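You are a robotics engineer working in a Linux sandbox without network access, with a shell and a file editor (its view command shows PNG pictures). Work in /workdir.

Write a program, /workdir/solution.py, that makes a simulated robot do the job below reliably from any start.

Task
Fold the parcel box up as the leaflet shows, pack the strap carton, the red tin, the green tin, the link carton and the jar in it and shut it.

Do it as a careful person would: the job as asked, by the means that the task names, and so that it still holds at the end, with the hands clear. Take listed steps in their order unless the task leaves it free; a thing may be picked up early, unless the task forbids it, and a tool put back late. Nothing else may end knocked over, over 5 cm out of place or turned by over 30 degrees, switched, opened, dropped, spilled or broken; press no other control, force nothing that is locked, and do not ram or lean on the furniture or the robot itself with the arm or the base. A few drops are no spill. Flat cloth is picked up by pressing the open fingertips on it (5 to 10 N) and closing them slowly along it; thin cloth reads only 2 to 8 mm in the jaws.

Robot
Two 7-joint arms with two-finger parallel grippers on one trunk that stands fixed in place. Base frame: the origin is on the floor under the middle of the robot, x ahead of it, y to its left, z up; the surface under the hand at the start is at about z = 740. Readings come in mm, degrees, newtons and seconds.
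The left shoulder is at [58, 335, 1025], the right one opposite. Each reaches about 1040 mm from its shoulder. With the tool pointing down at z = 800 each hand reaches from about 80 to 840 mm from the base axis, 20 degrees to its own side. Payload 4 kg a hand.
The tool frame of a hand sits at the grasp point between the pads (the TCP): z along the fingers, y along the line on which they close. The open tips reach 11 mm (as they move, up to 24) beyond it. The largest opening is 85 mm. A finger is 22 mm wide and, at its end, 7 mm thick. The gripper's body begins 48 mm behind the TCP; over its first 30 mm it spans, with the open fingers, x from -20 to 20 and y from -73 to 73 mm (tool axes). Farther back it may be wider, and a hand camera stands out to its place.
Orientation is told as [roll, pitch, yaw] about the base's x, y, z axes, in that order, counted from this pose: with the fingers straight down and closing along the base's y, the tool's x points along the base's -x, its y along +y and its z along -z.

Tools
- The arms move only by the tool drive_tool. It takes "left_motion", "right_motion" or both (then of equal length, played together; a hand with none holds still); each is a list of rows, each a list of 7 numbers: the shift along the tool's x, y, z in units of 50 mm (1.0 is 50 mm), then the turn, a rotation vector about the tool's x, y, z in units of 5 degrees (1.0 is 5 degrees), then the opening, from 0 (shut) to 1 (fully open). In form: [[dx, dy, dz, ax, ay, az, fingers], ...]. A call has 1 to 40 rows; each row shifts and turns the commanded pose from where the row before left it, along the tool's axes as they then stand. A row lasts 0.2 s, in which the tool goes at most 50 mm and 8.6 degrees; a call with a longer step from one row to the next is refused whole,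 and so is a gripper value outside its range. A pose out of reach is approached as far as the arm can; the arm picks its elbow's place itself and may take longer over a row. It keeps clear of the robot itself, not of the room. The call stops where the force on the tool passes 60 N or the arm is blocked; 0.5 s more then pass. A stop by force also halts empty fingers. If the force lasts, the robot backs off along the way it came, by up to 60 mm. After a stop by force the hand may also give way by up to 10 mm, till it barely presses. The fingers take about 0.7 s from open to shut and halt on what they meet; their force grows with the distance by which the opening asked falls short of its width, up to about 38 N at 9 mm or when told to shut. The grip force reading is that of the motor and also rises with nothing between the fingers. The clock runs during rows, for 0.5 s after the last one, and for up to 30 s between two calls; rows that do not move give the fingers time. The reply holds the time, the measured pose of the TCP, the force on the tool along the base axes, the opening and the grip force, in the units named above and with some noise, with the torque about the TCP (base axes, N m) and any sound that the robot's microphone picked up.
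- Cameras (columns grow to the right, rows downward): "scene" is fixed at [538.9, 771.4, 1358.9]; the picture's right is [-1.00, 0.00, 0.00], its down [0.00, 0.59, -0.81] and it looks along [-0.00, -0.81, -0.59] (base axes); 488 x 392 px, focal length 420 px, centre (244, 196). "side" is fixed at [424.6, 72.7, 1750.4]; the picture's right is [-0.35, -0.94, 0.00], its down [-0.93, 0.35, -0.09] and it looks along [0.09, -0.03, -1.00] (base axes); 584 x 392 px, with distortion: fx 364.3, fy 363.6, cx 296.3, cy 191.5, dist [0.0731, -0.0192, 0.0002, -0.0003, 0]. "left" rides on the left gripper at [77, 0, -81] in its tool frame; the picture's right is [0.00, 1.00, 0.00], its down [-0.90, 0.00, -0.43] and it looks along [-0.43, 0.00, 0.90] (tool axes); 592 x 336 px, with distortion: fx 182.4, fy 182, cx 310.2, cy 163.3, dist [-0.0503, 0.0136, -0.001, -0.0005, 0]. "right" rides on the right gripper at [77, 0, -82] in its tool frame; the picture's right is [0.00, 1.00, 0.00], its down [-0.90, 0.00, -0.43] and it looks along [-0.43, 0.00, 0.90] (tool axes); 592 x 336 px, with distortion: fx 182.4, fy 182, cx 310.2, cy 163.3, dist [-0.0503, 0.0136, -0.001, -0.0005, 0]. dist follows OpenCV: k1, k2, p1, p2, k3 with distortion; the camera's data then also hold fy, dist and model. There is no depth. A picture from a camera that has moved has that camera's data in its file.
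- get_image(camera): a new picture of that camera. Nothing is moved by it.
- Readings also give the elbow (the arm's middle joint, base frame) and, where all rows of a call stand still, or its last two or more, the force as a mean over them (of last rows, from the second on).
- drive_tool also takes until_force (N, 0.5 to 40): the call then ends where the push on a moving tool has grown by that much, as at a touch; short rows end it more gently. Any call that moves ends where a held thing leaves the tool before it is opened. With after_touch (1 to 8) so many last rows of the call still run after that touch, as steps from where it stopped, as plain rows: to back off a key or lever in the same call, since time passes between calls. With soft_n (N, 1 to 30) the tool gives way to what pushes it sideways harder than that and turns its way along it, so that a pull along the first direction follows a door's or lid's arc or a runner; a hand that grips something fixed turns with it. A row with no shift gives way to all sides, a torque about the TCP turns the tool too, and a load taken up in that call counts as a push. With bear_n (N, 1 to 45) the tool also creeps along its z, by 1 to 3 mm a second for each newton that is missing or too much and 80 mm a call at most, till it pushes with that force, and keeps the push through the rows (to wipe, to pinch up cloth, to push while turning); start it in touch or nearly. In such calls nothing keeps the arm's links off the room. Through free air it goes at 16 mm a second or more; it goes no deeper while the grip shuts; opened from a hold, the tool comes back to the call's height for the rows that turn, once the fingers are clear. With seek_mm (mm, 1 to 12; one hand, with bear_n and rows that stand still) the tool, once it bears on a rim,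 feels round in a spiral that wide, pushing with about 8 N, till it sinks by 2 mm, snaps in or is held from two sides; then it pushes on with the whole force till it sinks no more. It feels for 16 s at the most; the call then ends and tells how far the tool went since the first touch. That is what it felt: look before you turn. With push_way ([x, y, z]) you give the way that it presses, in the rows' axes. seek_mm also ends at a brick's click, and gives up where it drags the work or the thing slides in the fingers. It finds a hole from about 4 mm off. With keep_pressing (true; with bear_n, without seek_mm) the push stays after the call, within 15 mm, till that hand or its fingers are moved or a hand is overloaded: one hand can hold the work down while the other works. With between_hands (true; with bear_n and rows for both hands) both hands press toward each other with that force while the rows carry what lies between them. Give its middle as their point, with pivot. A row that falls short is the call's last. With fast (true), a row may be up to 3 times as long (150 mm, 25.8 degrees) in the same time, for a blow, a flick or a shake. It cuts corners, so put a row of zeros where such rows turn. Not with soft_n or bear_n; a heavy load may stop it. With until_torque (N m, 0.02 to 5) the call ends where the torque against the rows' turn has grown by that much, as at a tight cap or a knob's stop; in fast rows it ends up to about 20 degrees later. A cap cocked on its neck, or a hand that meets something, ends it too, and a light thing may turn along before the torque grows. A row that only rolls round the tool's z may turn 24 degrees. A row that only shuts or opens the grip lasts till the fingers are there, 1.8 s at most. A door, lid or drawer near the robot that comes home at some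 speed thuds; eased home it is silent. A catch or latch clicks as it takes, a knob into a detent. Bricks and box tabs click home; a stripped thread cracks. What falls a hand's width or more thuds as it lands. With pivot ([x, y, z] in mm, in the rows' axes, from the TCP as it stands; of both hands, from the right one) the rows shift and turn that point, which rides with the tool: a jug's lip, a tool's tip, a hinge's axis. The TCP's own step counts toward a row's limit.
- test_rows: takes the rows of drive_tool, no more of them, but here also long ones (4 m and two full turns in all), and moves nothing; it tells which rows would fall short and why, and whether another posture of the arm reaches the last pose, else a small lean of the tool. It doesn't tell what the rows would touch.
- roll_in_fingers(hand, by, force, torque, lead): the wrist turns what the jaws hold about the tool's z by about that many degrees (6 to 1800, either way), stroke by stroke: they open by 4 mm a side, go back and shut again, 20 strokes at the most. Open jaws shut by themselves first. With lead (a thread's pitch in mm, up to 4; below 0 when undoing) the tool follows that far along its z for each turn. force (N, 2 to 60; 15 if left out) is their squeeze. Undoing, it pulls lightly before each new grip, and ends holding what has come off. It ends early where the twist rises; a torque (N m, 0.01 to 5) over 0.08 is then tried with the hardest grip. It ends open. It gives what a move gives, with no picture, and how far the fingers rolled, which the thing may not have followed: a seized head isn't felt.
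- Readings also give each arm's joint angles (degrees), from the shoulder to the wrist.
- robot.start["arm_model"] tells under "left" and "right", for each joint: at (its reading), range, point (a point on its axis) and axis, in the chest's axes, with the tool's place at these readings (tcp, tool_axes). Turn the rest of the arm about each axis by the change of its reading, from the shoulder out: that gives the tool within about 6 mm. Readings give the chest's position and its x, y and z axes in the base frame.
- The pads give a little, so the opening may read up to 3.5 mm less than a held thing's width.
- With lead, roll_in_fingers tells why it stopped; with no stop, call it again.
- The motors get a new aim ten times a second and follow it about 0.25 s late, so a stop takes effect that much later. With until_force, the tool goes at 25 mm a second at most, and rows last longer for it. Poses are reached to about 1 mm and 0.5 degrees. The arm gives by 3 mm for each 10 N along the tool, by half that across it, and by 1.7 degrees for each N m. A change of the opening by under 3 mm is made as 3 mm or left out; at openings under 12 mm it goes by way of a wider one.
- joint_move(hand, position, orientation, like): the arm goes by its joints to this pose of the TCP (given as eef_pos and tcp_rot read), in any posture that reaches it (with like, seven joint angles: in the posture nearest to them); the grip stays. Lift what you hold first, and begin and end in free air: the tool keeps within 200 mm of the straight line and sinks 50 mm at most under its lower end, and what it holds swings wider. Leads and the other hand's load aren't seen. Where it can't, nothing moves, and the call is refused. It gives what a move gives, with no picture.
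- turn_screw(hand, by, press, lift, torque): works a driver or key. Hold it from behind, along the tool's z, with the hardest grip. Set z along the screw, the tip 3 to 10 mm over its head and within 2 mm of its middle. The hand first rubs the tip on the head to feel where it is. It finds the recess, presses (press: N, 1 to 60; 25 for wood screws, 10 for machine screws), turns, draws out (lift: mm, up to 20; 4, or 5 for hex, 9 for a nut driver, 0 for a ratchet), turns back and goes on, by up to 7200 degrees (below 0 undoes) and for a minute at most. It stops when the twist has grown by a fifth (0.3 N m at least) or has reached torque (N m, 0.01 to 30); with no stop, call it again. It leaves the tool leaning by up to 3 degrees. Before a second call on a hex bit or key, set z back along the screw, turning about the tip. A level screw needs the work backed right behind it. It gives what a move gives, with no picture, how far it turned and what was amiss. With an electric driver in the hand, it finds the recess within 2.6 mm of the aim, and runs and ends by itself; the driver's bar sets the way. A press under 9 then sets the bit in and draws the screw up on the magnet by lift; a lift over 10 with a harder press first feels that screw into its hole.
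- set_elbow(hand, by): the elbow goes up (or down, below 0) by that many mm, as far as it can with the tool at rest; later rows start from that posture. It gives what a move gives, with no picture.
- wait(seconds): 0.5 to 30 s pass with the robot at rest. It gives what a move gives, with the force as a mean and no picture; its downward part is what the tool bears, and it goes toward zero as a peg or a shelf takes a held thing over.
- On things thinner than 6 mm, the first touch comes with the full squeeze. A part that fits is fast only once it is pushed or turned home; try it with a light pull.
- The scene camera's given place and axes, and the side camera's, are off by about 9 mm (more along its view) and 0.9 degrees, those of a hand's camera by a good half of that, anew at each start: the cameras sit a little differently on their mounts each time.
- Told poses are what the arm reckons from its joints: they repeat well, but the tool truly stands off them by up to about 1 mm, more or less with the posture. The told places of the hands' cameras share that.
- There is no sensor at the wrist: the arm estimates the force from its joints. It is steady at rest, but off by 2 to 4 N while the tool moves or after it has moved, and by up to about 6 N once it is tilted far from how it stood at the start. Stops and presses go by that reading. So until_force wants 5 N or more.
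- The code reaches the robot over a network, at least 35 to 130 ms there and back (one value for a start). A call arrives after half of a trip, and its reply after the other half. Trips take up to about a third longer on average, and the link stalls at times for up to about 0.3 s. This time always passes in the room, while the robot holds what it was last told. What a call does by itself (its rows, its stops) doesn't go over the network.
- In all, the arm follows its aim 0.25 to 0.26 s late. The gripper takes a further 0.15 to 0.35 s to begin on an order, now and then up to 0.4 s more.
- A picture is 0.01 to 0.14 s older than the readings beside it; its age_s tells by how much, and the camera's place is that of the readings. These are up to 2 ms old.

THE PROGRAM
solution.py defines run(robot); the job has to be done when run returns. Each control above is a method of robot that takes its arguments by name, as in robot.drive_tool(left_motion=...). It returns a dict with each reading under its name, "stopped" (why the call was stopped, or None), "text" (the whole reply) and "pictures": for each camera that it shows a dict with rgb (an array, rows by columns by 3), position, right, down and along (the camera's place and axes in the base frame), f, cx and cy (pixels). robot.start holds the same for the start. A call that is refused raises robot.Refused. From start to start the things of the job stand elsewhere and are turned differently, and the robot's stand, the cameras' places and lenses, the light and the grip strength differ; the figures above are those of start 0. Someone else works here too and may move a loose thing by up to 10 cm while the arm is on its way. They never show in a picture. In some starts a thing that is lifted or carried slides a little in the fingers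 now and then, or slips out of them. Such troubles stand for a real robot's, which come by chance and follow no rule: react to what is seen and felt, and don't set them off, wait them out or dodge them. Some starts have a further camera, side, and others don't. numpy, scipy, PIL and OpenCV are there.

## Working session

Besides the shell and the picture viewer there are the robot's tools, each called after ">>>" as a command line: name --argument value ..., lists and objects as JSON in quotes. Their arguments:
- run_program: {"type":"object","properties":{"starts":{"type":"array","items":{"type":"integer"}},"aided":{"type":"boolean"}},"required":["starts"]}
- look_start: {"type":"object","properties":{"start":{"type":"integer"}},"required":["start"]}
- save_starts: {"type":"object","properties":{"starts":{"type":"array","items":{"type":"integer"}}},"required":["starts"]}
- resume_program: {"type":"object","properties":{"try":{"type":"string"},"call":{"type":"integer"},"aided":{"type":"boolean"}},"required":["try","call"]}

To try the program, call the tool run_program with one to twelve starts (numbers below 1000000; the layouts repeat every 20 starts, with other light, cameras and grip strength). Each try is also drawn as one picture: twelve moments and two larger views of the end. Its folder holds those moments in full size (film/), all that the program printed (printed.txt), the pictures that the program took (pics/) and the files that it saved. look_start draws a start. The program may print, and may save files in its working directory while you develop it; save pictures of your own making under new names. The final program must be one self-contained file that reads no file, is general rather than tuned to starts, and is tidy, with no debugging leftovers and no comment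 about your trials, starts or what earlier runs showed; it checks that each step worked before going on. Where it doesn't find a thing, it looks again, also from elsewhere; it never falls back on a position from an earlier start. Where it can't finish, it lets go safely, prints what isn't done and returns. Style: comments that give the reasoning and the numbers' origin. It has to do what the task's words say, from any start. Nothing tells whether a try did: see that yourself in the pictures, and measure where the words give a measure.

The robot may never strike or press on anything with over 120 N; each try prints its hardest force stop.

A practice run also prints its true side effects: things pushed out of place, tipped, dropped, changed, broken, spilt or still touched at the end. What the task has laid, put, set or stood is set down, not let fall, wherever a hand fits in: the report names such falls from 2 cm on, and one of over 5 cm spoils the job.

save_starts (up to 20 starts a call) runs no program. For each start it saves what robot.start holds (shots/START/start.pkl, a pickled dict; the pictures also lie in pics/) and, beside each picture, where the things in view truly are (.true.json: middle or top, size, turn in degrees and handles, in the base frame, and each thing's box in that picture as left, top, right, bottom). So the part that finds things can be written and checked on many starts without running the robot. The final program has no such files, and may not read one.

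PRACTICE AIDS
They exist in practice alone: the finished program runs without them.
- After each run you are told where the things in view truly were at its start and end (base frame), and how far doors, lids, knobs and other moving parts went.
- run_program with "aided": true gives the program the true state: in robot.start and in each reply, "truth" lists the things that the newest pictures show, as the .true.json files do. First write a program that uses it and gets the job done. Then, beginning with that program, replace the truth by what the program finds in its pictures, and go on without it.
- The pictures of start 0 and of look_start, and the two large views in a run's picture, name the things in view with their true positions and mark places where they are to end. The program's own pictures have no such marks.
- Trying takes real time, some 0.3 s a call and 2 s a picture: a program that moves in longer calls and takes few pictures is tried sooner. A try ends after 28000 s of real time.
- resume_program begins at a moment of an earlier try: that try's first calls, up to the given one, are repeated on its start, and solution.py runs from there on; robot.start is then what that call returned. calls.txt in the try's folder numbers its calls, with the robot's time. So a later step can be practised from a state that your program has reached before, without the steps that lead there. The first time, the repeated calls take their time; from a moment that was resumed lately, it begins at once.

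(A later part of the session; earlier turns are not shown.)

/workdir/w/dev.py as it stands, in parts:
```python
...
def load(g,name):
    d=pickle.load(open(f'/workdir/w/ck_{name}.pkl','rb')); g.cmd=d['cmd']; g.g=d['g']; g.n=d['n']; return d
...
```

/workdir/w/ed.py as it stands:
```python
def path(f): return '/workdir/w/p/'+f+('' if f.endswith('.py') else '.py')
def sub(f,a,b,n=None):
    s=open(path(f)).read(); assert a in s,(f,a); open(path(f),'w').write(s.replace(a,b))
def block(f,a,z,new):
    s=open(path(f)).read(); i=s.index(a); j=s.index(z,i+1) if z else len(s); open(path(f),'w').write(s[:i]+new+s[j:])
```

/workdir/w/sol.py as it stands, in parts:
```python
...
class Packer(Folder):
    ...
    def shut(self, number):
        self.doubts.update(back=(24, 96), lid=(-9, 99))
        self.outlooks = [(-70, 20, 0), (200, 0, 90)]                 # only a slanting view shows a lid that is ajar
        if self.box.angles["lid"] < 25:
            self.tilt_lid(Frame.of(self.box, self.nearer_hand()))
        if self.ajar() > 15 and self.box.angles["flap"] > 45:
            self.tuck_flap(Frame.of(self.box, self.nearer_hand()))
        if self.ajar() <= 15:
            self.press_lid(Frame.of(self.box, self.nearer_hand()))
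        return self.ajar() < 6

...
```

View /workdir/runs/086_start35/film.png

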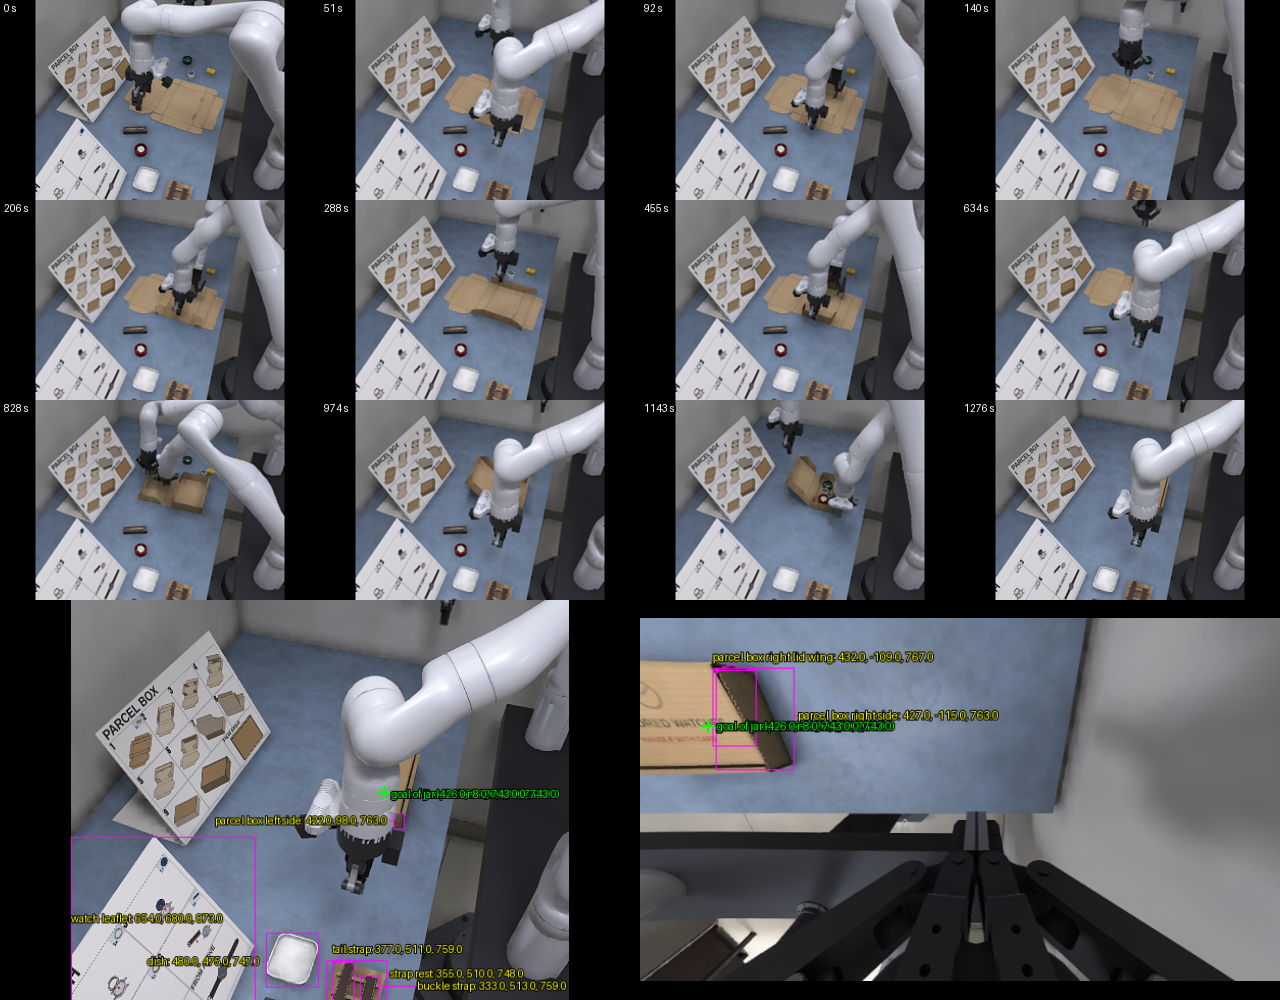

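```bash
cd /workdir/w; grep -v TXT /workdir/runs/086_start35/log.txt | tail -7 | cut -c1-200; python3 - <<'F'
import pickle,cv2,numpy as np
P=pickle.load(open('/workdir/runs/086_start35/pics.pkl','rb'))
for i in range(len(P)-6,len(P)):
  print(i,P[i]['n'],[(t['name'][11:],t.get('now'),t['centre'][2]) for t in P[i]['truth'] if t['name'][11:] in('lid','back wall','lid flap')])
cv2.imwrite('a.png',np.hstack([P[-2]['rgb'],P[-1]['rgb']])[...,::-1])
F
grep -v "row 1$" /workdir/runs/086_start39/log.txt | grep -A8 "STEP 14" | cut -c1-200
```

```text
  pic64 n480 share 0.99 box [423.8  -5.5] 271.7 err [0.5 0.2] -0.7
  inbox pic64 True off [-1.5 -0.7] 0 tilt 0
STEP 17 call 480 t=1136 shutting the lid []
  pic66 n497 share 0.97 box [424.9  -5.7] 271.3 err [ 1.3 -0.9] -0.3 back=54 lid=30(35)
  pic68 n522 share 0.99 box [426.3  -7. ] 271.7 err [ 1.  -1.3] -0.7 BE+=83(89) flap=66 back=89 lid=84(90)
  pic70 n531 share 0.99 box [426.1  -7.3] 271.7 err [ 0.7 -1.1] -0.7 BE+=83(89) flap=66 back=90 lid=85(94)
END 1275.5
65 495 [('lid flap', 71.7, 909.0), ('lid', 34.8, 838.0)]
66 497 [('lid flap', 71.7, 909.0), ('lid', 34.8, 838.0)]
67 520 [('lid', 89.5, 789.0)]
68 522 [('lid', 89.5, 789.0)]
69 529 [('lid', 94.3, 783.0)]
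70 531 [('lid', 94.3, 783.0)]
STEP 14 call 380 t=931 packing the green tin []
  find [ 592.6 -337.3] 0 err [-0.4  2.7] 0 tilt 0 z 0
  plan [ 592.6 -337.3] ('right', 0, 0.0, 0)
  measure pic51 [ 679.  -303.3] 0 err [-2.   0.7] 0 tilt 0 z 0
  plan [ 679.  -303.3] ('right', 0, 0.0, 0)
  measure pic52 [ 678.5 -303.3] 0 err [-2.5  0.7] 0 tilt 0 z 0
  pic53 n398 share 1.00 box [422.3 -52.3] 270.7 err [-0.3  2.7] 0.3
   TXT 400 stopped in row 13 (right hand): the force on the tool changed by as much as was asked; the commanded pose now lies on the row's line, as far along as the tool got
  pic54 n404 share 1.00 box [422.8 -52.1] 270.6 err [-0.   2.2] 0.4
```

View /workdir/w/a.png

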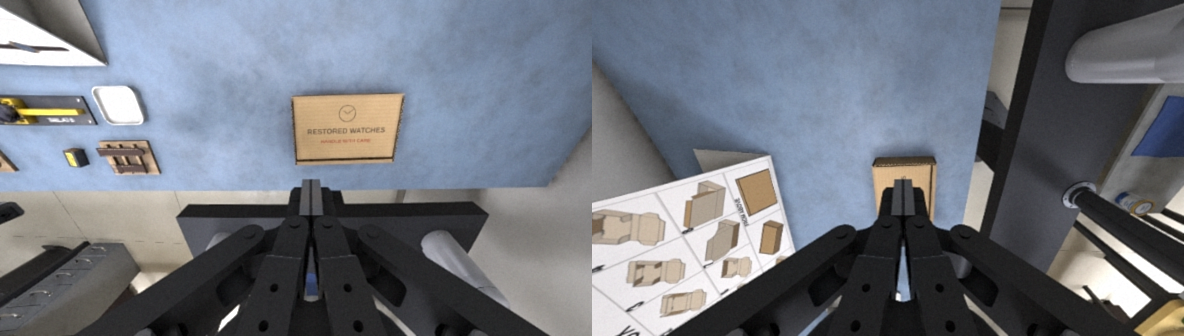

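```bash
cd /workdir/w; python3 - <<'F'
from ed import *
sub('f_pack',"[(-70, 20, 0), (200, 0, 90)]                 #","[(-70, 20, 0), (250, 0, 0)]                  #")
F
./mk
```

```text
(no output)
```

>>> run_program --starts '[40,41,42,43,44,45,46,47]' --aided true

```text
start 40: the program ran to its end; ended at 1447 s after 597 calls; force stops 0; side effects: none; picture: runs/087_start40/film.png
truly, at the start (base frame, mm): parcel box middle [448.0, 89.0, 741.0], turned -124.0 degrees; strap carton middle [559.0, 292.0, 749.0], turned -64.0 degrees; parcel box inside top [449.0, 88.0, 743.0], turned -124.0 degrees; red tin middle [723.0, 312.0, 752.0], turned -42.0 degrees; green tin middle [434.0, -157.0, 752.0], turned 77.0 degrees; link carton middle [637.0, -208.0, 749.0], turned -95.0 degrees; jar middle [735.0, -154.0, 754.0], turned 5.0 degrees; parcel box left front ear middle [444.0, 247.0, 741.0], turned to -0.0 degrees (shut 90.0, open 0.0); parcel box left side middle [521.0, 194.0, 741.0], turned to 0.0 degrees (shut 90.0, open 0.0); parcel box left back ear middle [595.0, 143.0, 741.0], turned to 0.0 degrees (shut 90.0, open 0.0); parcel box right lid wing middle [529.0, -110.0, 741.0], turned to 0.0 degrees (shut 90.0, open 0.0); parcel box front wall middle [373.0, 140.0, 741.0], turned to -0.0 degrees (shut 90.0, open 0.0); parcel box wall top middle [353.0, 154.0, 741.0], turned to -0.0 degrees (shut 90.0, open 0.0); parcel box inner wall middle [333.0, 168.0, 741.0], turned to -0.0 degrees (shut 90.0, open 0.0); parcel box right back ear middle [450.0, -68.0, 741.0], turned to 0.0 degrees (shut 90.0, open 0.0); parcel box back wall middle [523.0, 37.0, 741.0], turned to -0.0 degrees (shut 90.0, open 0.0)
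truly, at the end (base frame, mm): parcel box middle [444.0, 15.0, 741.0], turned -90.0 degrees; strap carton middle [421.0, 55.0, 752.0], turned -91.0 degrees; parcel box inside top [446.0, 15.0, 743.0], turned -90.0 degrees; green tin middle [469.0, -35.0, 755.0], turned 46.0 degrees; link carton middle [417.0, -37.0, 752.0], turned -1.0 degrees; jar middle [476.0, 15.0, 757.0], turned 109.0 degrees; buckle strap middle [383.0, 513.0, 759.0], turned -90.0 degrees; tail strap middle [427.0, 511.0, 759.0], turned -90.0 degrees; strap rest middle [405.0, 510.0, 748.0], turned -90.0 degrees; dish middle [530.0, 475.0, 747.0], turned -90.0 degrees; sanding block middle [410.0, 640.0, 751.0], turned -10.0 degrees; deep steel case middle [522.0, 700.0, 768.0], turned -90.0 degrees; parcel box left side middle [445.0, 122.0, 763.0], turned to 89.3 degrees (shut 90.0, open 0.0); parcel box left lid wing middle [449.0, 116.0, 767.0], turned to 92.6 degrees (shut 90.0, open 0.0); parcel box left front ear middle [379.0, 95.0, 763.0], turned to 89.5 degrees (shut 90.0, open 0.0); parcel box right side middle [443.0, -92.0, 763.0], turned to 89.9 degrees (shut 90.0, open 0.0)
truly, parts that move: parcel box left front ear turns from 90 (shut) to 0 (open) degrees: -0 at the start, -27.9 to 141.1 on the way, 89.5 at the end; parcel box left side turns from 90 (shut) to 0 (open) degrees: 0 at the start, 0 to 146.5 on the way, 89.3 at the end; parcel box left back ear turns from 90 (shut) to 0 (open) degrees: 0 at the start, -27.9 to 140.9 on the way, 89.3 at the end; parcel box right lid wing turns from 90 (shut) to 0 (open) degrees: 0 at the start, 0 to 160.5 on the way, 93.9 at the end; parcel box front wall turns from 90 (shut) to 0 (open) degrees: -0 at the start, -0.1 to 90.9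 on the way, 89.3 at the end; parcel box wall top turns from 90 (shut) to 0 (open) degrees: -0 at the start, -0 to 99.1 on the way, 88.6 at the end; parcel box inner wall turns from 90 (shut) to 0 (open) degrees: -0 at the start, -0 to 109 on the way, 90.5 at the end; parcel box right back ear turns from 90 (shut) to 0 (open) degrees: 0 at the start, -42.5 to 144.3 on the way, 89.3 at the end
packing the red tin: stopped in row 6 (left hand): the held thing left the tool; the commanded pose is now the measured one

start 41: the program ran to its end; ended at 1275 s after 534 calls; force stops 0; side effects: none; picture: runs/087_start41/film.png
truly, at the start (base frame, mm): parcel box middle [499.0, -126.0, 741.0], turned 68.0 degrees; strap carton middle [643.0, 75.0, 749.0], turned 33.0 degrees; parcel box inside top [497.0, -125.0, 743.0], turned 68.0 degrees; red tin middle [400.0, 125.0, 752.0], turned 15.0 degrees; green tin middle [313.0, -398.0, 752.0], turned -61.0 degrees; link carton middle [452.0, -329.0, 749.0], turned 171.0 degrees; jar middle [335.0, -295.0, 754.0], turned 106.0 degrees; parcel box right back ear middle [463.0, 27.0, 741.0], turned to 0.0 degrees (shut 90.0, open 0.0); parcel box right lid wing middle [377.0, 51.0, 741.0], turned to 0.0 degrees (shut 90.0, open 0.0); parcel box left front ear middle [537.0, -279.0, 741.0], turned to -0.0 degrees (shut 90.0, open 0.0); parcel box right side middle [547.0, -7.0, 741.0], turned to 0.0 degrees (shut 90.0, open 0.0); parcel box left side middle [451.0, -244.0, 741.0], turned to 0.0 degrees (shut 90.0, open 0.0); parcel box back wall middle [414.0, -92.0, 741.0], turned to -0.0 degrees (shut 90.0, open 0.0); parcel box lid middle [335.0, -60.0, 741.0], turned to -0.0 degrees (shut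 90.0, open 0.0); parcel box right front ear middle [633.0, -42.0, 741.0], turned to -0.0 degrees (shut 90.0, open 0.0); parcel box lid flap middle [260.0, -29.0, 741.0], turned to 0.0 degrees (shut 90.0, open 0.0)
truly, at the end (base frame, mm): parcel box middle [569.0, -89.0, 741.0], turned 87.0 degrees; strap carton middle [590.0, -131.0, 752.0], turned -93.0 degrees; parcel box inside top [568.0, -89.0, 743.0], turned 87.0 degrees; red tin middle [543.0, -137.0, 755.0], turned 41.0 degrees; green tin middle [549.0, -36.0, 755.0], turned -49.0 degrees; link carton middle [599.0, -38.0, 752.0], turned 176.0 degrees; jar middle [536.0, -84.0, 757.0], turned 178.0 degrees; tail strap middle [377.0, 361.0, 759.0], turned -90.0 degrees; sanding block middle [360.0, 490.0, 751.0], turned -10.0 degrees; buckle strap middle [333.0, 363.0, 759.0], turned -90.0 degrees; strap rest middle [355.0, 360.0, 748.0], turned -90.0 degrees; deep steel case middle [472.0, 550.0, 768.0], turned -90.0 degrees; dish middle [480.0, 325.0, 747.0], turned -90.0 degrees; watch leaflet middle [653.0, 530.0, 873.0], turned -90.0 degrees; parcel box left back ear middle [499.0, -168.0, 763.0], turned to 89.3 degrees (shut 90.0, open 0.0); parcel box left side middle [563.0, -196.0, 763.0], turned to 89.6 degrees (shut 90.0, open 0.0)
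truly, parts that move: parcel box right back ear turns from 90 (shut) to 0 (open) degrees: 0 at the start, -27.9 to 139.5 on the way, 89.3 at the end; parcel box right lid wing turns from 90 (shut) to 0 (open) degrees: 0 at the start, 0 to 162 on the way, 95 at the end; parcel box left front ear turns from 90 (shut) to 0 (open) degrees: -0 at the start, -35.4 to 145.1 on the way, 89.5 at the end; parcel box right side turns from 90 (shut) to 0 (open) degrees: 0 at the start, 0 to 146.4 on the way, 89.6 at the end; parcel box left side turns from 90 (shut) to 0 (open) degrees: 0 at the start, 0 to 148.3 on the way, 89.6 at the end; parcel box back wall turns from 90 (shut) to 0 (open) degrees: -0 at the start, -0.3 to 87.2 on the way, 87.2 at the end; parcel box lid turns from 90 (shut) to 0 (open) degrees: -0 at the start, -0.5 to 95.1 on the way, 95 at the end; parcel box right front ear turns from 90 (shut) to 0 (open) degrees: -0 at the start, -27.9 to 143.6 on the way, 89.5 at the end

start 42: the program ran to its end; ended at 1241 s after 519 calls; force stops 0; side effects: none; picture: runs/087_start42/film.png
truly, at the start (base frame, mm): parcel box middle [509.0, 23.0, 741.0], turned -74.0 degrees; strap carton middle [637.0, 303.0, 749.0], turned -151.0 degrees; parcel box inside top [510.0, 24.0, 743.0], turned -74.0 degrees; red tin middle [532.0, 242.0, 752.0], turned -88.0 degrees; green tin middle [499.0, -276.0, 752.0], turned -107.0 degrees; link carton middle [689.0, -167.0, 749.0], turned 116.0 degrees; jar middle [600.0, -259.0, 754.0], turned 49.0 degrees; parcel box right front ear middle [456.0, -126.0, 741.0], turned to -0.0 degrees (shut 90.0, open 0.0); parcel box left side middle [473.0, 146.0, 741.0], turned to 0.0 degrees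 (shut 90.0, open 0.0); parcel box left front ear middle [384.0, 120.0, 741.0], turned to -0.0 degrees (shut 90.0, open 0.0); parcel box right side middle [545.0, -100.0, 741.0], turned to 0.0 degrees (shut 90.0, open 0.0); parcel box left back ear middle [559.0, 171.0, 741.0], turned to 0.0 degrees (shut 90.0, open 0.0); parcel box front wall middle [422.0, -3.0, 741.0], turned to -0.0 degrees (shut 90.0, open 0.0); parcel box right back ear middle [631.0, -74.0, 741.0], turned to 0.0 degrees (shut 90.0, open 0.0); parcel box wall top middle [398.0, -10.0, 741.0], turned to -0.0 degrees (shut 90.0, open 0.0); parcel box inner wall middle [374.0, -16.0, 741.0], turned to 0.0 degrees (shut 90.0, open 0.0)
truly, at the end (base frame, mm): parcel box middle [427.0, 11.0, 741.0], turned -89.0 degrees; strap carton middle [404.0, 51.0, 752.0], turned 91.0 degrees; parcel box inside top [429.0, 11.0, 743.0], turned -89.0 degrees; red tin middle [451.0, 60.0, 755.0], turned -72.0 degrees; green tin middle [452.0, -39.0, 755.0], turned -121.0 degrees; link carton middle [402.0, -41.0, 752.0], turned -179.0 degrees; jar middle [460.0, 11.0, 757.0], turned 125.0 degrees; buckle strap middle [383.0, 513.0, 759.0], turned -90.0 degrees; tail strap middle [427.0, 511.0, 759.0], turned -90.0 degrees; strap rest middle [405.0, 510.0, 748.0], turned -90.0 degrees; dish middle [530.0, 475.0, 747.0], turned -90.0 degrees; sanding block middle [410.0, 640.0, 751.0], turned -10.0 degrees; deep steel case middle [522.0, 700.0, 768.0], turned -90.0 degrees; parcel box left side middle [426.0, 117.0, 763.0], turned to 89.3 degrees (shut 90.0, open 0.0); parcel box left lid wing middle [430.0, 112.0, 767.0], turned to 93.5 degrees (shut 90.0, open 0.0); parcel box left front ear middle [360.0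, 89.0, 763.0], turned to 89.5 degrees (shut 90.0, open 0.0)
truly, parts that move: parcel box right front ear turns from 90 (shut) to 0 (open) degrees: -0 at the start, -27.9 to 142.6 on the way, 89.5 at the end; parcel box left side turns from 90 (shut) to 0 (open) degrees: 0 at the start, 0 to 148 on the way, 89.3 at the end; parcel box left front ear turns from 90 (shut) to 0 (open) degrees: -0 at the start, -33.8 to 141.9 on the way, 89.5 at the end; parcel box right side turns from 90 (shut) to 0 (open) degrees: 0 at the start, 0 to 146.4 on the way, 89.3 at the end; parcel box left back ear turns from 90 (shut) to 0 (open) degrees: 0 at the start, -33.7 to 142.9 on the way, 89.3 at the end; parcel box front wall turns from 90 (shut) to 0 (open) degrees: -0 at the start, -0.1 to 90.9 on the way, 89.3 at the end; parcel box right back ear turns from 90 (shut) to 0 (open) degrees: 0 at the start, -27.9 to 143.3 on the way, 89.3 at the end; parcel box wall top turns from 90 (shut) to 0 (open) degrees: -0 at the start, -0 to 98.5 on the way, 88.5 at the end
packing the link carton: stopped in row 5 (right hand): the held thing left the tool; the commanded pose is now the measured one

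start 43: the program ran to its end; ended at 1236 s after 521 calls; force stops 0; side effects: none; picture: runs/087_start43/film.png
truly, at the start (base frame, mm): parcel box middle [578.0, -27.0, 741.0], turned 100.0 degrees; strap carton middle [599.0, 208.0, 749.0], turned -149.0 degrees; parcel box inside top [576.0, -27.0, 743.0], turned 100.0 degrees; red tin middle [420.0, 139.0, 752.0], turned -112.0 degrees; green tin middle [562.0, -354.0, 752.0], turned 89.0 degrees; link carton middle [462.0, -320.0, 749.0], turned 40.0 degrees; jar middle [753.0, -165.0, 754.0], turned -96.0 degrees; parcel box left back ear middle [510.0, -168.0, 741.0], turned to 0.0 degrees (shut 90.0, open 0.0); parcel box left lid wing middle [421.0, -173.0, 741.0], turned to 0.0 degrees (shut 90.0, open 0.0); parcel box right side middle [556.0, 99.0, 741.0], turned to 0.0 degrees (shut 90.0, open 0.0); parcel box right back ear middle [467.0, 84.0, 741.0], turned to 0.0 degrees (shut 90.0, open 0.0); parcel box left side middle [599.0, -153.0, 741.0], turned to 0.0 degrees (shut 90.0, open 0.0); parcel box right front ear middle [648.0, 115.0, 741.0], turned to -0.0 degrees (shut 90.0, open 0.0); parcel box right lid wing middle [381.0, 60.0, 741.0], turned to 0.0 degrees (shut 90.0, open 0.0); parcel box back wall middle [488.0, -42.0, 741.0], turned to -0.0 degrees (shut 90.0, open 0.0); parcel box lid middle [404.0, -56.0, 741.0], turned to -0.0 degrees (shut 90.0, open 0.0)
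truly, at the end (base frame, mm): parcel box middle [538.0, -12.0, 741.0], turned 89.0 degrees; strap carton middle [563.0, -51.0, 752.0], turned 89.0 degrees; parcel box inside top [537.0, -12.0, 743.0], turned 89.0 degrees; red tin middle [514.0, -61.0, 755.0], turned 172.0 degrees; green tin middle [517.0, 39.0, 755.0], turned 88.0 degrees; link carton middle [566.0, 39.0, 752.0], turned -1.0 degrees; jar middle [506.0, -11.0, 757.0], turned -36.0 degrees; buckle strap middle [433.0, 413.0, 759.0], turned -90.0 degrees; tail strap middle [477.0, 411.0, 759.0], turned -90.0 degrees; strap rest middle [455.0, 410.0, 748.0], turned -90.0 degrees; sanding block middle [460.0, 540.0, 751.0], turned -10.0 degrees; dish middle [580.0, 375.0, 747.0], turned -90.0 degrees; deep steel case middle [572.0, 600.0, 768.0], turned -90.0 degrees; parcel box left side middle [536.0, -119.0, 763.0], turned to 89.7 degrees (shut 90.0, open 0.0); parcel box left back ear middle [471.0, -93.0, 763.0], turned to 89.3 degrees (shut 90.0, open 0.0); parcel box left lid wing middle [531.0, -113.0, 765.0], turned to 94.0 degrees (shut 90.0, open 0.0)
truly, parts that move: parcel box left back ear turns from 90 (shut) to 0 (open) degrees: 0 at the start, -27.9 to 141.4 on the way, 89.3 at the end; parcel box left lid wing turns from 90 (shut) to 0 (open) degrees: 0 at the start, 0 to 160.7 on the way, 94 at the end; parcel box right side turns from 90 (shut) to 0 (open) degrees: 0 at the start, 0 to 149.6 on the way, 89.7 at the end; parcel box right back ear turns from 90 (shut) to 0 (open) degrees: 0 at the start, -40.3 to 141.3 on the way, 89.3 at the end; parcel box left side turns from 90 (shut) to 0 (open) degrees: 0 at the start, 0 to 146.3 on the way, 89.7 at the end; parcel box right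 front ear turns from 90 (shut) to 0 (open) degrees: -0 at the start, -40.4 to 143.7 on the way, 89.5 at the end; parcel box right lid wing turns from 90 (shut) to 0 (open) degrees: 0 at the start, 0 to 161.3 on the way, 94.3 at the end; parcel box back wall turns from 90 (shut) to 0 (open) degrees: -0 at the start, -1.4 to 87.3 on the way, 87.3 at the end

start 44: the program ran to its end; ended at 1191 s after 488 calls; force stops 0; side effects: none; picture: runs/087_start44/film.png
truly, at the start (base frame, mm): parcel box middle [461.0, -7.0, 741.0], turned -124.0 degrees; strap carton middle [652.0, 202.0, 749.0], turned 143.0 degrees; parcel box inside top [462.0, -8.0, 743.0], turned -124.0 degrees; red tin middle [421.0, 213.0, 752.0], turned 105.0 degrees; green tin middle [431.0, -277.0, 752.0], turned -168.0 degrees; link carton middle [523.0, -330.0, 749.0], turned -83.0 degrees; jar middle [696.0, -241.0, 754.0], turned -1.0 degrees; parcel box right lid wing middle [543.0, -205.0, 741.0], turned to 0.0 degrees (shut 90.0, open 0.0); parcel box right back ear middle [464.0, -163.0, 741.0], turned to 0.0 degrees (shut 90.0, open 0.0); parcel box right side middle [389.0, -113.0, 741.0], turned to 0.0 degrees (shut 90.0, open 0.0); parcel box left front ear middle [455.0, 151.0, 741.0], turned to -0.0 degrees (shut 90.0, open 0.0); parcel box lid middle [607.0, -105.0, 741.0], turned to -0.0 degrees (shut 90.0, open 0.0); parcel box back wall middle [536.0, -58.0, 741.0], turned to -0.0 degrees (shut 90.0, open 0.0); parcel box left side middle [532.0, 99.0, 741.0], turned to 0.0 degrees (shut 90.0, open 0.0); parcel box lid flap middle [674.0, -151.0, 741.0], turned to 0.0 degrees (shut 90.0, open 0.0); parcel box left back ear middle [607.0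, 49.0, 741.0], turned to 0.0 degrees (shut 90.0, open 0.0)
truly, at the end (base frame, mm): parcel box middle [420.0, -11.0, 741.0], turned -89.0 degrees; strap carton middle [397.0, 27.0, 752.0], turned 91.0 degrees; parcel box inside top [422.0, -11.0, 743.0], turned -89.0 degrees; red tin middle [446.0, 40.0, 755.0], turned 119.0 degrees; green tin middle [446.0, -59.0, 755.0], turned 178.0 degrees; link carton middle [395.0, -62.0, 752.0], turned 1.0 degrees; jar middle [451.0, -9.0, 757.0], turned -44.0 degrees; buckle strap middle [383.0, 463.0, 759.0], turned -90.0 degrees; tail strap middle [427.0, 461.0, 759.0], turned -90.0 degrees; strap rest middle [405.0, 460.0, 748.0], turned -90.0 degrees; dish middle [530.0, 425.0, 747.0], turned -90.0 degrees; parcel box right side middle [422.0, -117.0, 763.0], turned to 89.4 degrees (shut 90.0, open 0.0); parcel box right lid wing middle [426.0, -111.0, 768.0], turned to 94.0 degrees (shut 90.0, open 0.0); watch leaflet middle [703.0, 630.0, 873.0], turned -90.0 degrees; parcel box right front ear middle [355.0, -91.0, 763.0], turned to 89.5 degrees (shut 90.0, open 0.0); parcel box left side middle [419.0, 96.0, 763.0], turned to 89.5 degrees (shut 90.0, open 0.0)
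truly, parts that move: parcel box right lid wing turns from 90 (shut) to 0 (open) degrees: 0 at the start, 0 to 161.2 on the way, 94 at the end; parcel box right back ear turns from 90 (shut) to 0 (open) degrees: 0 at the start, -38.1 to 144.1 on the way, 89.3 at the end; parcel box right side turns from 90 (shut) to 0 (open) degrees: 0 at the start, 0 to 149 on the way, 89.4 at the end; parcel box left front ear turns from 90 (shut) to 0 (open) degrees: -0 at the start, -27.6 to 142.1 on the way, 89.5 at the end; parcel box lid turns from 90 (shut) to 0 (open) degrees: -0 at the start, -0.1 to 93.6 on the way, 93.5 at the end; parcel box back wall turns from 90 (shut) to 0 (open) degrees: -0 at the start, -0.2 to 88.3 on the way, 85.7 at the end; parcel box left side turns from 90 (shut) to 0 (open) degrees: 0 at the start, 0 to 145.9 on the way, 89.5 at the end; parcel box lid flap turns from 90 (shut) to 0 (open) degrees: 0 at the start, 0 to 129.5 on the way, 85.9 at the end

start 45: the program ran to its end; ended at 1182 s after 500 calls; force stops 0; side effects: none; picture: runs/087_start45/film.png
truly, at the start (base frame, mm): parcel box middle [444.0, -42.0, 741.0], turned -102.0 degrees; strap carton middle [380.0, 196.0, 749.0], turned -115.0 degrees; parcel box inside top [446.0, -42.0, 743.0], turned -102.0 degrees; red tin middle [611.0, 256.0, 752.0], turned -151.0 degrees; green tin middle [448.0, -223.0, 752.0], turned 117.0 degrees; link carton middle [684.0, -258.0, 749.0], turned -71.0 degrees; jar middle [435.0, -393.0, 754.0], turned 143.0 degrees; parcel box left side middle [471.0, 83.0, 741.0], turned to 0.0 degrees (shut 90.0, open 0.0); parcel box left front ear middle [380.0, 102.0, 741.0], turned to -0.0 degrees (shut 90.0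, open 0.0); parcel box left back ear middle [559.0, 64.0, 741.0], turned to 0.0 degrees (shut 90.0, open 0.0); parcel box front wall middle [356.0, -23.0, 741.0], turned to -0.0 degrees (shut 90.0, open 0.0); parcel box wall top middle [331.0, -18.0, 741.0], turned to -0.0 degrees (shut 90.0, open 0.0); parcel box inner wall middle [307.0, -13.0, 741.0], turned to -0.0 degrees (shut 90.0, open 0.0); parcel box back wall middle [533.0, -61.0, 741.0], turned to -0.0 degrees (shut 90.0, open 0.0); parcel box right back ear middle [506.0, -186.0, 741.0], turned to 0.0 degrees (shut 90.0, open 0.0); parcel box right side middle [417.0, -167.0, 741.0], turned to 0.0 degrees (shut 90.0, open 0.0)
truly, at the end (base frame, mm): parcel box middle [426.0, -7.0, 741.0], turned -90.0 degrees; strap carton middle [404.0, 32.0, 752.0], turned 91.0 degrees; parcel box inside top [428.0, -7.0, 743.0], turned -90.0 degrees; red tin middle [451.0, 42.0, 755.0], turned -135.0 degrees; green tin middle [453.0, -57.0, 755.0], turned 103.0 degrees; link carton middle [402.0, -58.0, 752.0], turned 0.0 degrees; jar middle [460.0, -8.0, 757.0], turned -112.0 degrees; buckle strap middle [383.0, 463.0, 759.0], turned -90.0 degrees; tail strap middle [427.0, 461.0, 759.0], turned -90.0 degrees; strap rest middle [405.0, 460.0, 748.0], turned -90.0 degrees; sanding block middle [410.0, 590.0, 751.0], turned -10.0 degrees; dish middle [530.0, 425.0, 747.0], turned -90.0 degrees; deep steel case middle [522.0, 650.0, 768.0], turned -90.0 degrees; parcel box right side middle [426.0, -114.0, 763.0], turned to 89.6 degrees (shut 90.0, open 0.0); parcel box right lid wing middle [431.0, -108.0, 766.0], turned to 93.1 degrees (shut 90.0, open 0.0); watch leaflet middle [703.0, 630.0, 873.0], turned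 -90.0 degrees
truly, parts that move: parcel box left side turns from 90 (shut) to 0 (open) degrees: 0 at the start, 0 to 146.7 on the way, 89.6 at the end; parcel box left front ear turns from 90 (shut) to 0 (open) degrees: -0 at the start, -28.3 to 143 on the way, 89.5 at the end; parcel box left back ear turns from 90 (shut) to 0 (open) degrees: 0 at the start, -28.2 to 144.3 on the way, 89.3 at the end; parcel box front wall turns from 90 (shut) to 0 (open) degrees: -0 at the start, -0.1 to 90.9 on the way, 89.3 at the end; parcel box wall top turns from 90 (shut) to 0 (open) degrees: -0 at the start, -0 to 99 on the way, 89.1 at the end; parcel box inner wall turns from 90 (shut) to 0 (open) degrees: -0 at the start, -0 to 108.9 on the way, 89.9 at the end; parcel box back wall turns from 90 (shut) to 0 (open) degrees: -0 at the start, -0.3 to 50.2 on the way, 50.2 at the end; parcel box right back ear turns from 90 (shut) to 0 (open) degrees: 0 at the start, -37.6 to 140.7 on the way, 89.3 at the end

start 46: the program ran to its end; ended at 1279 s after 526 calls; force stops 0; side effects: none; picture: runs/087_start46/film.png
truly, at the start (base frame, mm): parcel box middle [563.0, 31.0, 741.0], turned 79.0 degrees; strap carton middle [450.0, 246.0, 749.0], turned -1.0 degrees; parcel box inside top [561.0, 31.0, 743.0], turned 79.0 degrees; red tin middle [409.0, 323.0, 752.0], turned -65.0 degrees; green tin middle [378.0, -143.0, 752.0], turned -48.0 degrees; link carton middle [483.0, -293.0, 749.0], turned -151.0 degrees; jar middle [547.0, -228.0, 754.0], turned 143.0 degrees; parcel box right back ear middle [499.0, 174.0, 741.0], turned to 0.0 degrees (shut 90.0, open 0.0); parcel box right lid wing middle [410.0, 181.0, 741.0], turned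 to 0.0 degrees (shut 90.0, open 0.0); parcel box right side middle [587.0, 157.0, 741.0], turned to 0.0 degrees (shut 90.0, open 0.0); parcel box left side middle [538.0, -95.0, 741.0], turned to 0.0 degrees (shut 90.0, open 0.0); parcel box left back ear middle [450.0, -77.0, 741.0], turned to 0.0 degrees (shut 90.0, open 0.0); parcel box back wall middle [474.0, 48.0, 741.0], turned to -0.0 degrees (shut 90.0, open 0.0); parcel box left front ear middle [629.0, -113.0, 741.0], turned to -0.0 degrees (shut 90.0, open 0.0); parcel box lid middle [390.0, 65.0, 741.0], turned to -0.0 degrees (shut 90.0, open 0.0); parcel box right front ear middle [678.0, 139.0, 741.0], turned to -0.0 degrees (shut 90.0, open 0.0)
truly, at the end (base frame, mm): parcel box middle [544.0, 17.0, 741.0], turned 91.0 degrees; strap carton middle [570.0, -22.0, 752.0], turned -90.0 degrees; parcel box inside top [542.0, 17.0, 743.0], turned 91.0 degrees; red tin middle [522.0, -33.0, 755.0], turned -65.0 degrees; green tin middle [522.0, 68.0, 755.0], turned 28.0 degrees; link carton middle [571.0, 69.0, 752.0], turned -180.0 degrees; jar middle [511.0, 20.0, 757.0], turned -143.0 degrees; buckle strap middle [383.0, 513.0, 759.0], turned -90.0 degrees; tail strap middle [427.0, 511.0, 759.0], turned -90.0 degrees; strap rest middle [405.0, 510.0, 748.0], turned -90.0 degrees; dish middle [530.0, 475.0, 747.0], turned -90.0 degrees; sanding block middle [410.0, 640.0, 751.0], turned -10.0 degrees; deep steel case middle [522.0, 700.0, 768.0], turned -90.0 degrees; parcel box right back ear middle [477.0, 98.0, 763.0], turned to 89.3 degrees (shut 90.0, open 0.0); parcel box right side middle [543.0, 123.0, 763.0], turned to 89.7 degrees (shut 90.0, open 0.0); parcel box right lid wing middle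 [538.0, 118.0, 765.0], turned to 91.9 degrees (shut 90.0, open 0.0)
truly, parts that move: parcel box right back ear turns from 90 (shut) to 0 (open) degrees: 0 at the start, -27.3 to 139.5 on the way, 89.3 at the end; parcel box right lid wing turns from 90 (shut) to 0 (open) degrees: 0 at the start, 0 to 157.3 on the way, 91.9 at the end; parcel box right side turns from 90 (shut) to 0 (open) degrees: 0 at the start, 0 to 145.8 on the way, 89.7 at the end; parcel box left side turns from 90 (shut) to 0 (open) degrees: 0 at the start, 0 to 146.3 on the way, 89.7 at the end; parcel box left back ear turns from 90 (shut) to 0 (open) degrees: 0 at the start, -27.9 to 140.9 on the way, 89.3 at the end; parcel box back wall turns from 90 (shut) to 0 (open) degrees: -0 at the start, -0.7 to 87.2 on the way, 87.2 at the end; parcel box left front ear turns from 90 (shut) to 0 (open) degrees: -0 at the start, -27.9 to 146.2 on the way, 89.5 at the end; parcel box lid turns from 90 (shut) to 0 (open) degrees: -0 at the start, -0.7 to 95.3 on the way, 95.3 at the end

start 47: the program ran to its end; ended at 1268 s after 533 calls; force stops 0; side effects: none; picture: runs/087_start47/film.png
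truly, at the start (base frame, mm): parcel box middle [565.0, -55.0, 741.0], turned 83.0 degrees; strap carton middle [575.0, 240.0, 749.0], turned 97.0 degrees; parcel box inside top [564.0, -55.0, 743.0], turned 83.0 degrees; red tin middle [447.0, 220.0, 752.0], turned -68.0 degrees; green tin middle [468.0, -247.0, 752.0], turned 31.0 degrees; link carton middle [745.0, -194.0, 749.0], turned 52.0 degrees; jar middle [549.0, -268.0, 754.0], turned -35.0 degrees; parcel box right back ear middle [492.0, 83.0, 741.0], turned to 0.0 degrees (shut 90.0, open 0.0); parcel box right side middle [582.0, 72.0, 741.0], turned to 0.0 degrees (shut 90.0, open 0.0); parcel box right lid wing middle [403.0, 85.0, 741.0], turned to 0.0 degrees (shut 90.0, open 0.0); parcel box right front ear middle [674.0, 60.0, 741.0], turned to -0.0 degrees (shut 90.0, open 0.0); parcel box left back ear middle [460.0, -171.0, 741.0], turned to 0.0 degrees (shut 90.0, open 0.0); parcel box back wall middle [475.0, -44.0, 741.0], turned to -0.0 degrees (shut 90.0, open 0.0); parcel box left side middle [549.0, -182.0, 741.0], turned to 0.0 degrees (shut 90.0, open 0.0); parcel box lid middle [391.0, -33.0, 741.0], turned to -0.0 degrees (shut 90.0, open 0.0); parcel box left lid wing middle [373.0, -150.0, 741.0], turned to 0.0 degrees (shut 90.0, open 0.0)
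truly, at the end (base frame, mm): parcel box middle [537.0, 4.0, 741.0], turned 91.0 degrees; strap carton middle [564.0, -37.0, 752.0], turned 91.0 degrees; parcel box inside top [536.0, 4.0, 743.0], turned 91.0 degrees; red tin middle [515.0, -47.0, 755.0], turned -51.0 degrees; green tin middle [512.0, 53.0, 755.0], turned 13.0 degrees; link carton middle [564.0, 56.0, 752.0], turned 1.0 degrees; jar middle [503.0, 4.0, 757.0], turned 41.0 degrees; buckle strap middle [433.0, 463.0, 759.0], turned -90.0 degrees; tail strap middle [477.0, 461.0, 759.0], turned -90.0 degrees; strap rest middle [455.0, 460.0, 748.0], turned -90.0 degrees; sanding block middle [460.0, 590.0, 751.0], turned -10.0 degrees; dish middle [580.0, 425.0, 747.0], turned -90.0 degrees; deep steel case middle [572.0, 650.0, 768.0], turned -90.0 degrees; parcel box right lid wing middle [470.0, 103.0, 837.0], turned to 95.0 degrees (shut 90.0, open 0.0); parcel box left lid wing middle [473.0, -98.0, 837.0], turned to 94.5 degrees (shut 90.0, open 0.0); parcel box right side middle [536.0, 111.0, 763.0], turned to 89.3 degrees (shut 90.0, open 0.0)
truly, parts that move: parcel box right back ear turns from 90 (shut) to 0 (open) degrees: 0 at the start, -27.9 to 141.2 on the way, 86.3 at the end; parcel box right side turns from 90 (shut) to 0 (open) degrees: 0 at the start, 0 to 146.5 on the way, 89.3 at the end; parcel box right lid wing turns from 90 (shut) to 0 (open) degrees: 0 at the start, 0 to 162 on the way, 95 at the end; parcel box right front ear turns from 90 (shut) to 0 (open) degrees: -0 at the start, -27.9 to 143.2 on the way, 89.5 at the end; parcel box left back ear turns from 90 (shut) to 0 (open) degrees: 0 at the start, -27.9 to 140.9 on the way, 86.3 at the end; parcel box back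 wall turns from 90 (shut) to 0 (open) degrees: -0 at the start, -0.2 to 49.9 on the way, 49.9 at the end; parcel box left side turns from 90 (shut) to 0 (open) degrees: 0 at the start, 0 to 146.5 on the way, 89.3 at the end; parcel box lid turns from 90 (shut) to 0 (open) degrees: -0 at the start, -0.6 to 86 on the way, 51 at the end
packing the green tin: stopped in row 4 (right hand): the held thing left the tool; the commanded pose is now the measured one
FAILED shutting the lid did not work
```

```bash
cd /workdir/w; ./lq 087 | cut -c1-200; for s in 40; do grep -v "row 1$" /workdir/runs/087_start$s/log.txt | sed -n '/STEP 13/,/STEP 14/p' | cut -c1-150; done; for d in /workdir/runs/087*; do grep share $d/log.txt | tail -2 | sed 's/.*\] //' | tr '\n' '|'; echo; done
```

```text
== /workdir/runs/087_start40
STEP 10 call 283 t=713 folding the flap []
  pic35 n308 share 1.00 box [428.5  11.7] 268.8 err [-0.3  0.5] 0.2 flap=0(0)
 RETRY 1
  pic41 n345 share 1.00 box [435.9  12.3] 268.5 err [0.3 1.1] 0.5 flap=0(0)
 RETRY 2
STEP 13 call 439 t=1103 packing the red tin []
   TXT 450 stopped in row 6 (left hand): the held thing left the tool; the commanded pose is now the measured one
 HITCH stopped in row 6 (left hand): the held thing left the tool; the commanded pose is now the measured one ['line 1463, in bring', 'line 1439, in carry', 'line 543, in fly']
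  pic61 n456 share 1.00 box [442.6  11.9] 268.4 err [-0.1  0.4] 0.6 FE-=85(90)
 RETRY 1
  inbox pic62 False off [-210.6  -19.4] 0 tilt 0
END 1447.0
== /workdir/runs/087_start41
STEP 10 call 296 t=708 folding the flap []
  pic35 n320 share 0.99 box [565.9 -92.8] 89.7 err [ 0.9 -2.1] 0.3 flap=25(22)
 RETRY 1
END 1274.5
== /workdir/runs/087_start42
STEP 15 call 401 t=970 packing the link carton []
   TXT 411 stopped in row 5 (right hand): the held thing left the tool; the commanded pose is now the measured one
 HITCH stopped in row 5 (right hand): the held thing left the tool; the commanded pose is now the measured one ['line 1463, in bring', 'line 1439, in carry', 'line 543, in fly']
  pic55 n417 share 1.00 box [426.1   7.8] 270.3 err [0.8 0.9] -0.3
 RETRY 1
  inbox pic56 False off [104.7  22.1] -54 tilt 0
END 1241.0
== /workdir/runs/087_start43
END 1236.4
== /workdir/runs/087_start44
STEP 17 call 438 t=1052 shutting the lid []
  pic60 n453 share 0.93 box [425.4  -7.4] 271.8 err [ 2.4 -7.5] -0.8 flap=69(76) back=46 lid=45(35)
   TXT 461 stopped in row 4 (right hand): the held thing left the tool; the commanded pose is now the measured one
   TXT 470 stopped in row 3 (right hand): the held thing left the tool; the commanded pose is now the measured one
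  pic64 n487 share 1.00 box [419.3  -7.3] 271.5 err [3.7 0.6] -0.5 flap=69 back=89 lid=91(94)
END 1190.6
== /workdir/runs/087_start45
END 1181.8
== /workdir/runs/087_start46
END 1278.5
== /workdir/runs/087_start47
STEP 15 call 407 t=990 packing the green tin []
   TXT 416 stopped in row 4 (right hand): the held thing left the tool; the commanded pose is now the measured one
 HITCH stopped in row 4 (right hand): the held thing left the tool; the commanded pose is now the measured one ['line 1483, in stow', 'line 1463, in bring', 'line 1436, in carry']
  pic58 n422 share 1.00 box [546.    4.5] 89.0 err [0.5 2. ] -0.0
 RETRY 1
  inbox pic59 False off [-297.6  115.3] 0 tilt 0
STEP 18 call 490 t=1144 shutting the lid []
  pic78 n532 share 0.98 box [538.5   3.5] 91.0 err [0.5 1.5] 0.0 flap=13(49) back=46 lid=57(51)
 RETRY 1
 RETRY 2
 RETRY 3
 RETRY 4
FAILED shutting the lid did not work
END 1267.6
STEP 13 call 439 t=1103 packing the red tin []
  find [721.5 308.4] 0 err [-1.5 -3.6] 0 tilt 0 z 0
  plan [721.5 308.4] ('left', 0, 0.0, 0)
  measure pic59 [721.7 311.4] 0 err [-1.3 -0.6] 0 tilt 0 z 0
   TXT 450 stopped in row 6 (left hand): the held thing left the tool; the commanded pose is now the measured one
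 HITCH stopped in row 6 (left hand): the held thing left the tool; the commanded pose is now the measured one ['File "/workdir/w/sol.py", line 1463, i
  pic61 n456 share 1.00 box [442.6  11.9] 268.4 err [-0.1  0.4] 0.6 FE-=85(90)
 RETRY 1
  pic62 n458 share 0.99 box [442.4  11.6] 268.4 err [-0.4  0.6] 0.6 FE-=85(90)
  inbox pic62 False off [-210.6  -19.4] 0 tilt 0
  find [456.  273.1] 0 err [1.  1.1] 0 tilt 0 z 0
  plan [456.  273.1] ('left', 345, 0.0, 0)
  measure pic69 [453.5 272.1] 0 err [-1.5  0.1] 0 tilt 0 z 0
  pic70 n483 share 1.00 box [442.7  11.5] 268.5 err [-0.5  0.3] 0.5 FE-=85(90)
   TXT 485 stopped in row 13 (left hand): the force on the tool changed by as much as was asked; the commanded pose now lies on the row's line, as far
  pic71 n489 share 0.99 box [442.5  11.5] 268.4 err [-0.5  0.5] 0.6 FE-=85(90)
  inbox pic71 True off [-0.3  2.1] 0 tilt 0
STEP 14 call 489 t=1192 packing the green tin []
0.5 FE-=85(90) BE-=85(89) flap=69(88) back=87(87) lid=90(90)|0.5 FE-=85(90) BE-=85(89) flap=69 back=87(87) lid=93(94)|
0.4 flap=66 back=85 lid=96|0.4 flap=67 back=85 lid=95|
0.2 BE-=85(89) flap=69(88) back=89(87) lid=90(91)|0.2 BE-=85(89) flap=69(86) back=88(87) lid=94(94)|
0.1 flap=69 back=86 lid=93|0.1 flap=69 back=86 lid=93|
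-0.4 BE+=85(89) flap=69 back=87 lid=87(87)|-0.5 flap=69 back=89 lid=91(94)|
-0.3 BE+=85(89) flap=69 back=89 lid=97|-0.3 flap=69 back=89 lid=93|
1.0 BE+=85(89) flap=66(84) back=88 lid=95(95)|0.9 BE+=85(89) flap=69(84) back=88 lid=92(95)|
-0.0 back=48 lid=36(34)|0.0 flap=13(49) back=46 lid=57(51)|
```

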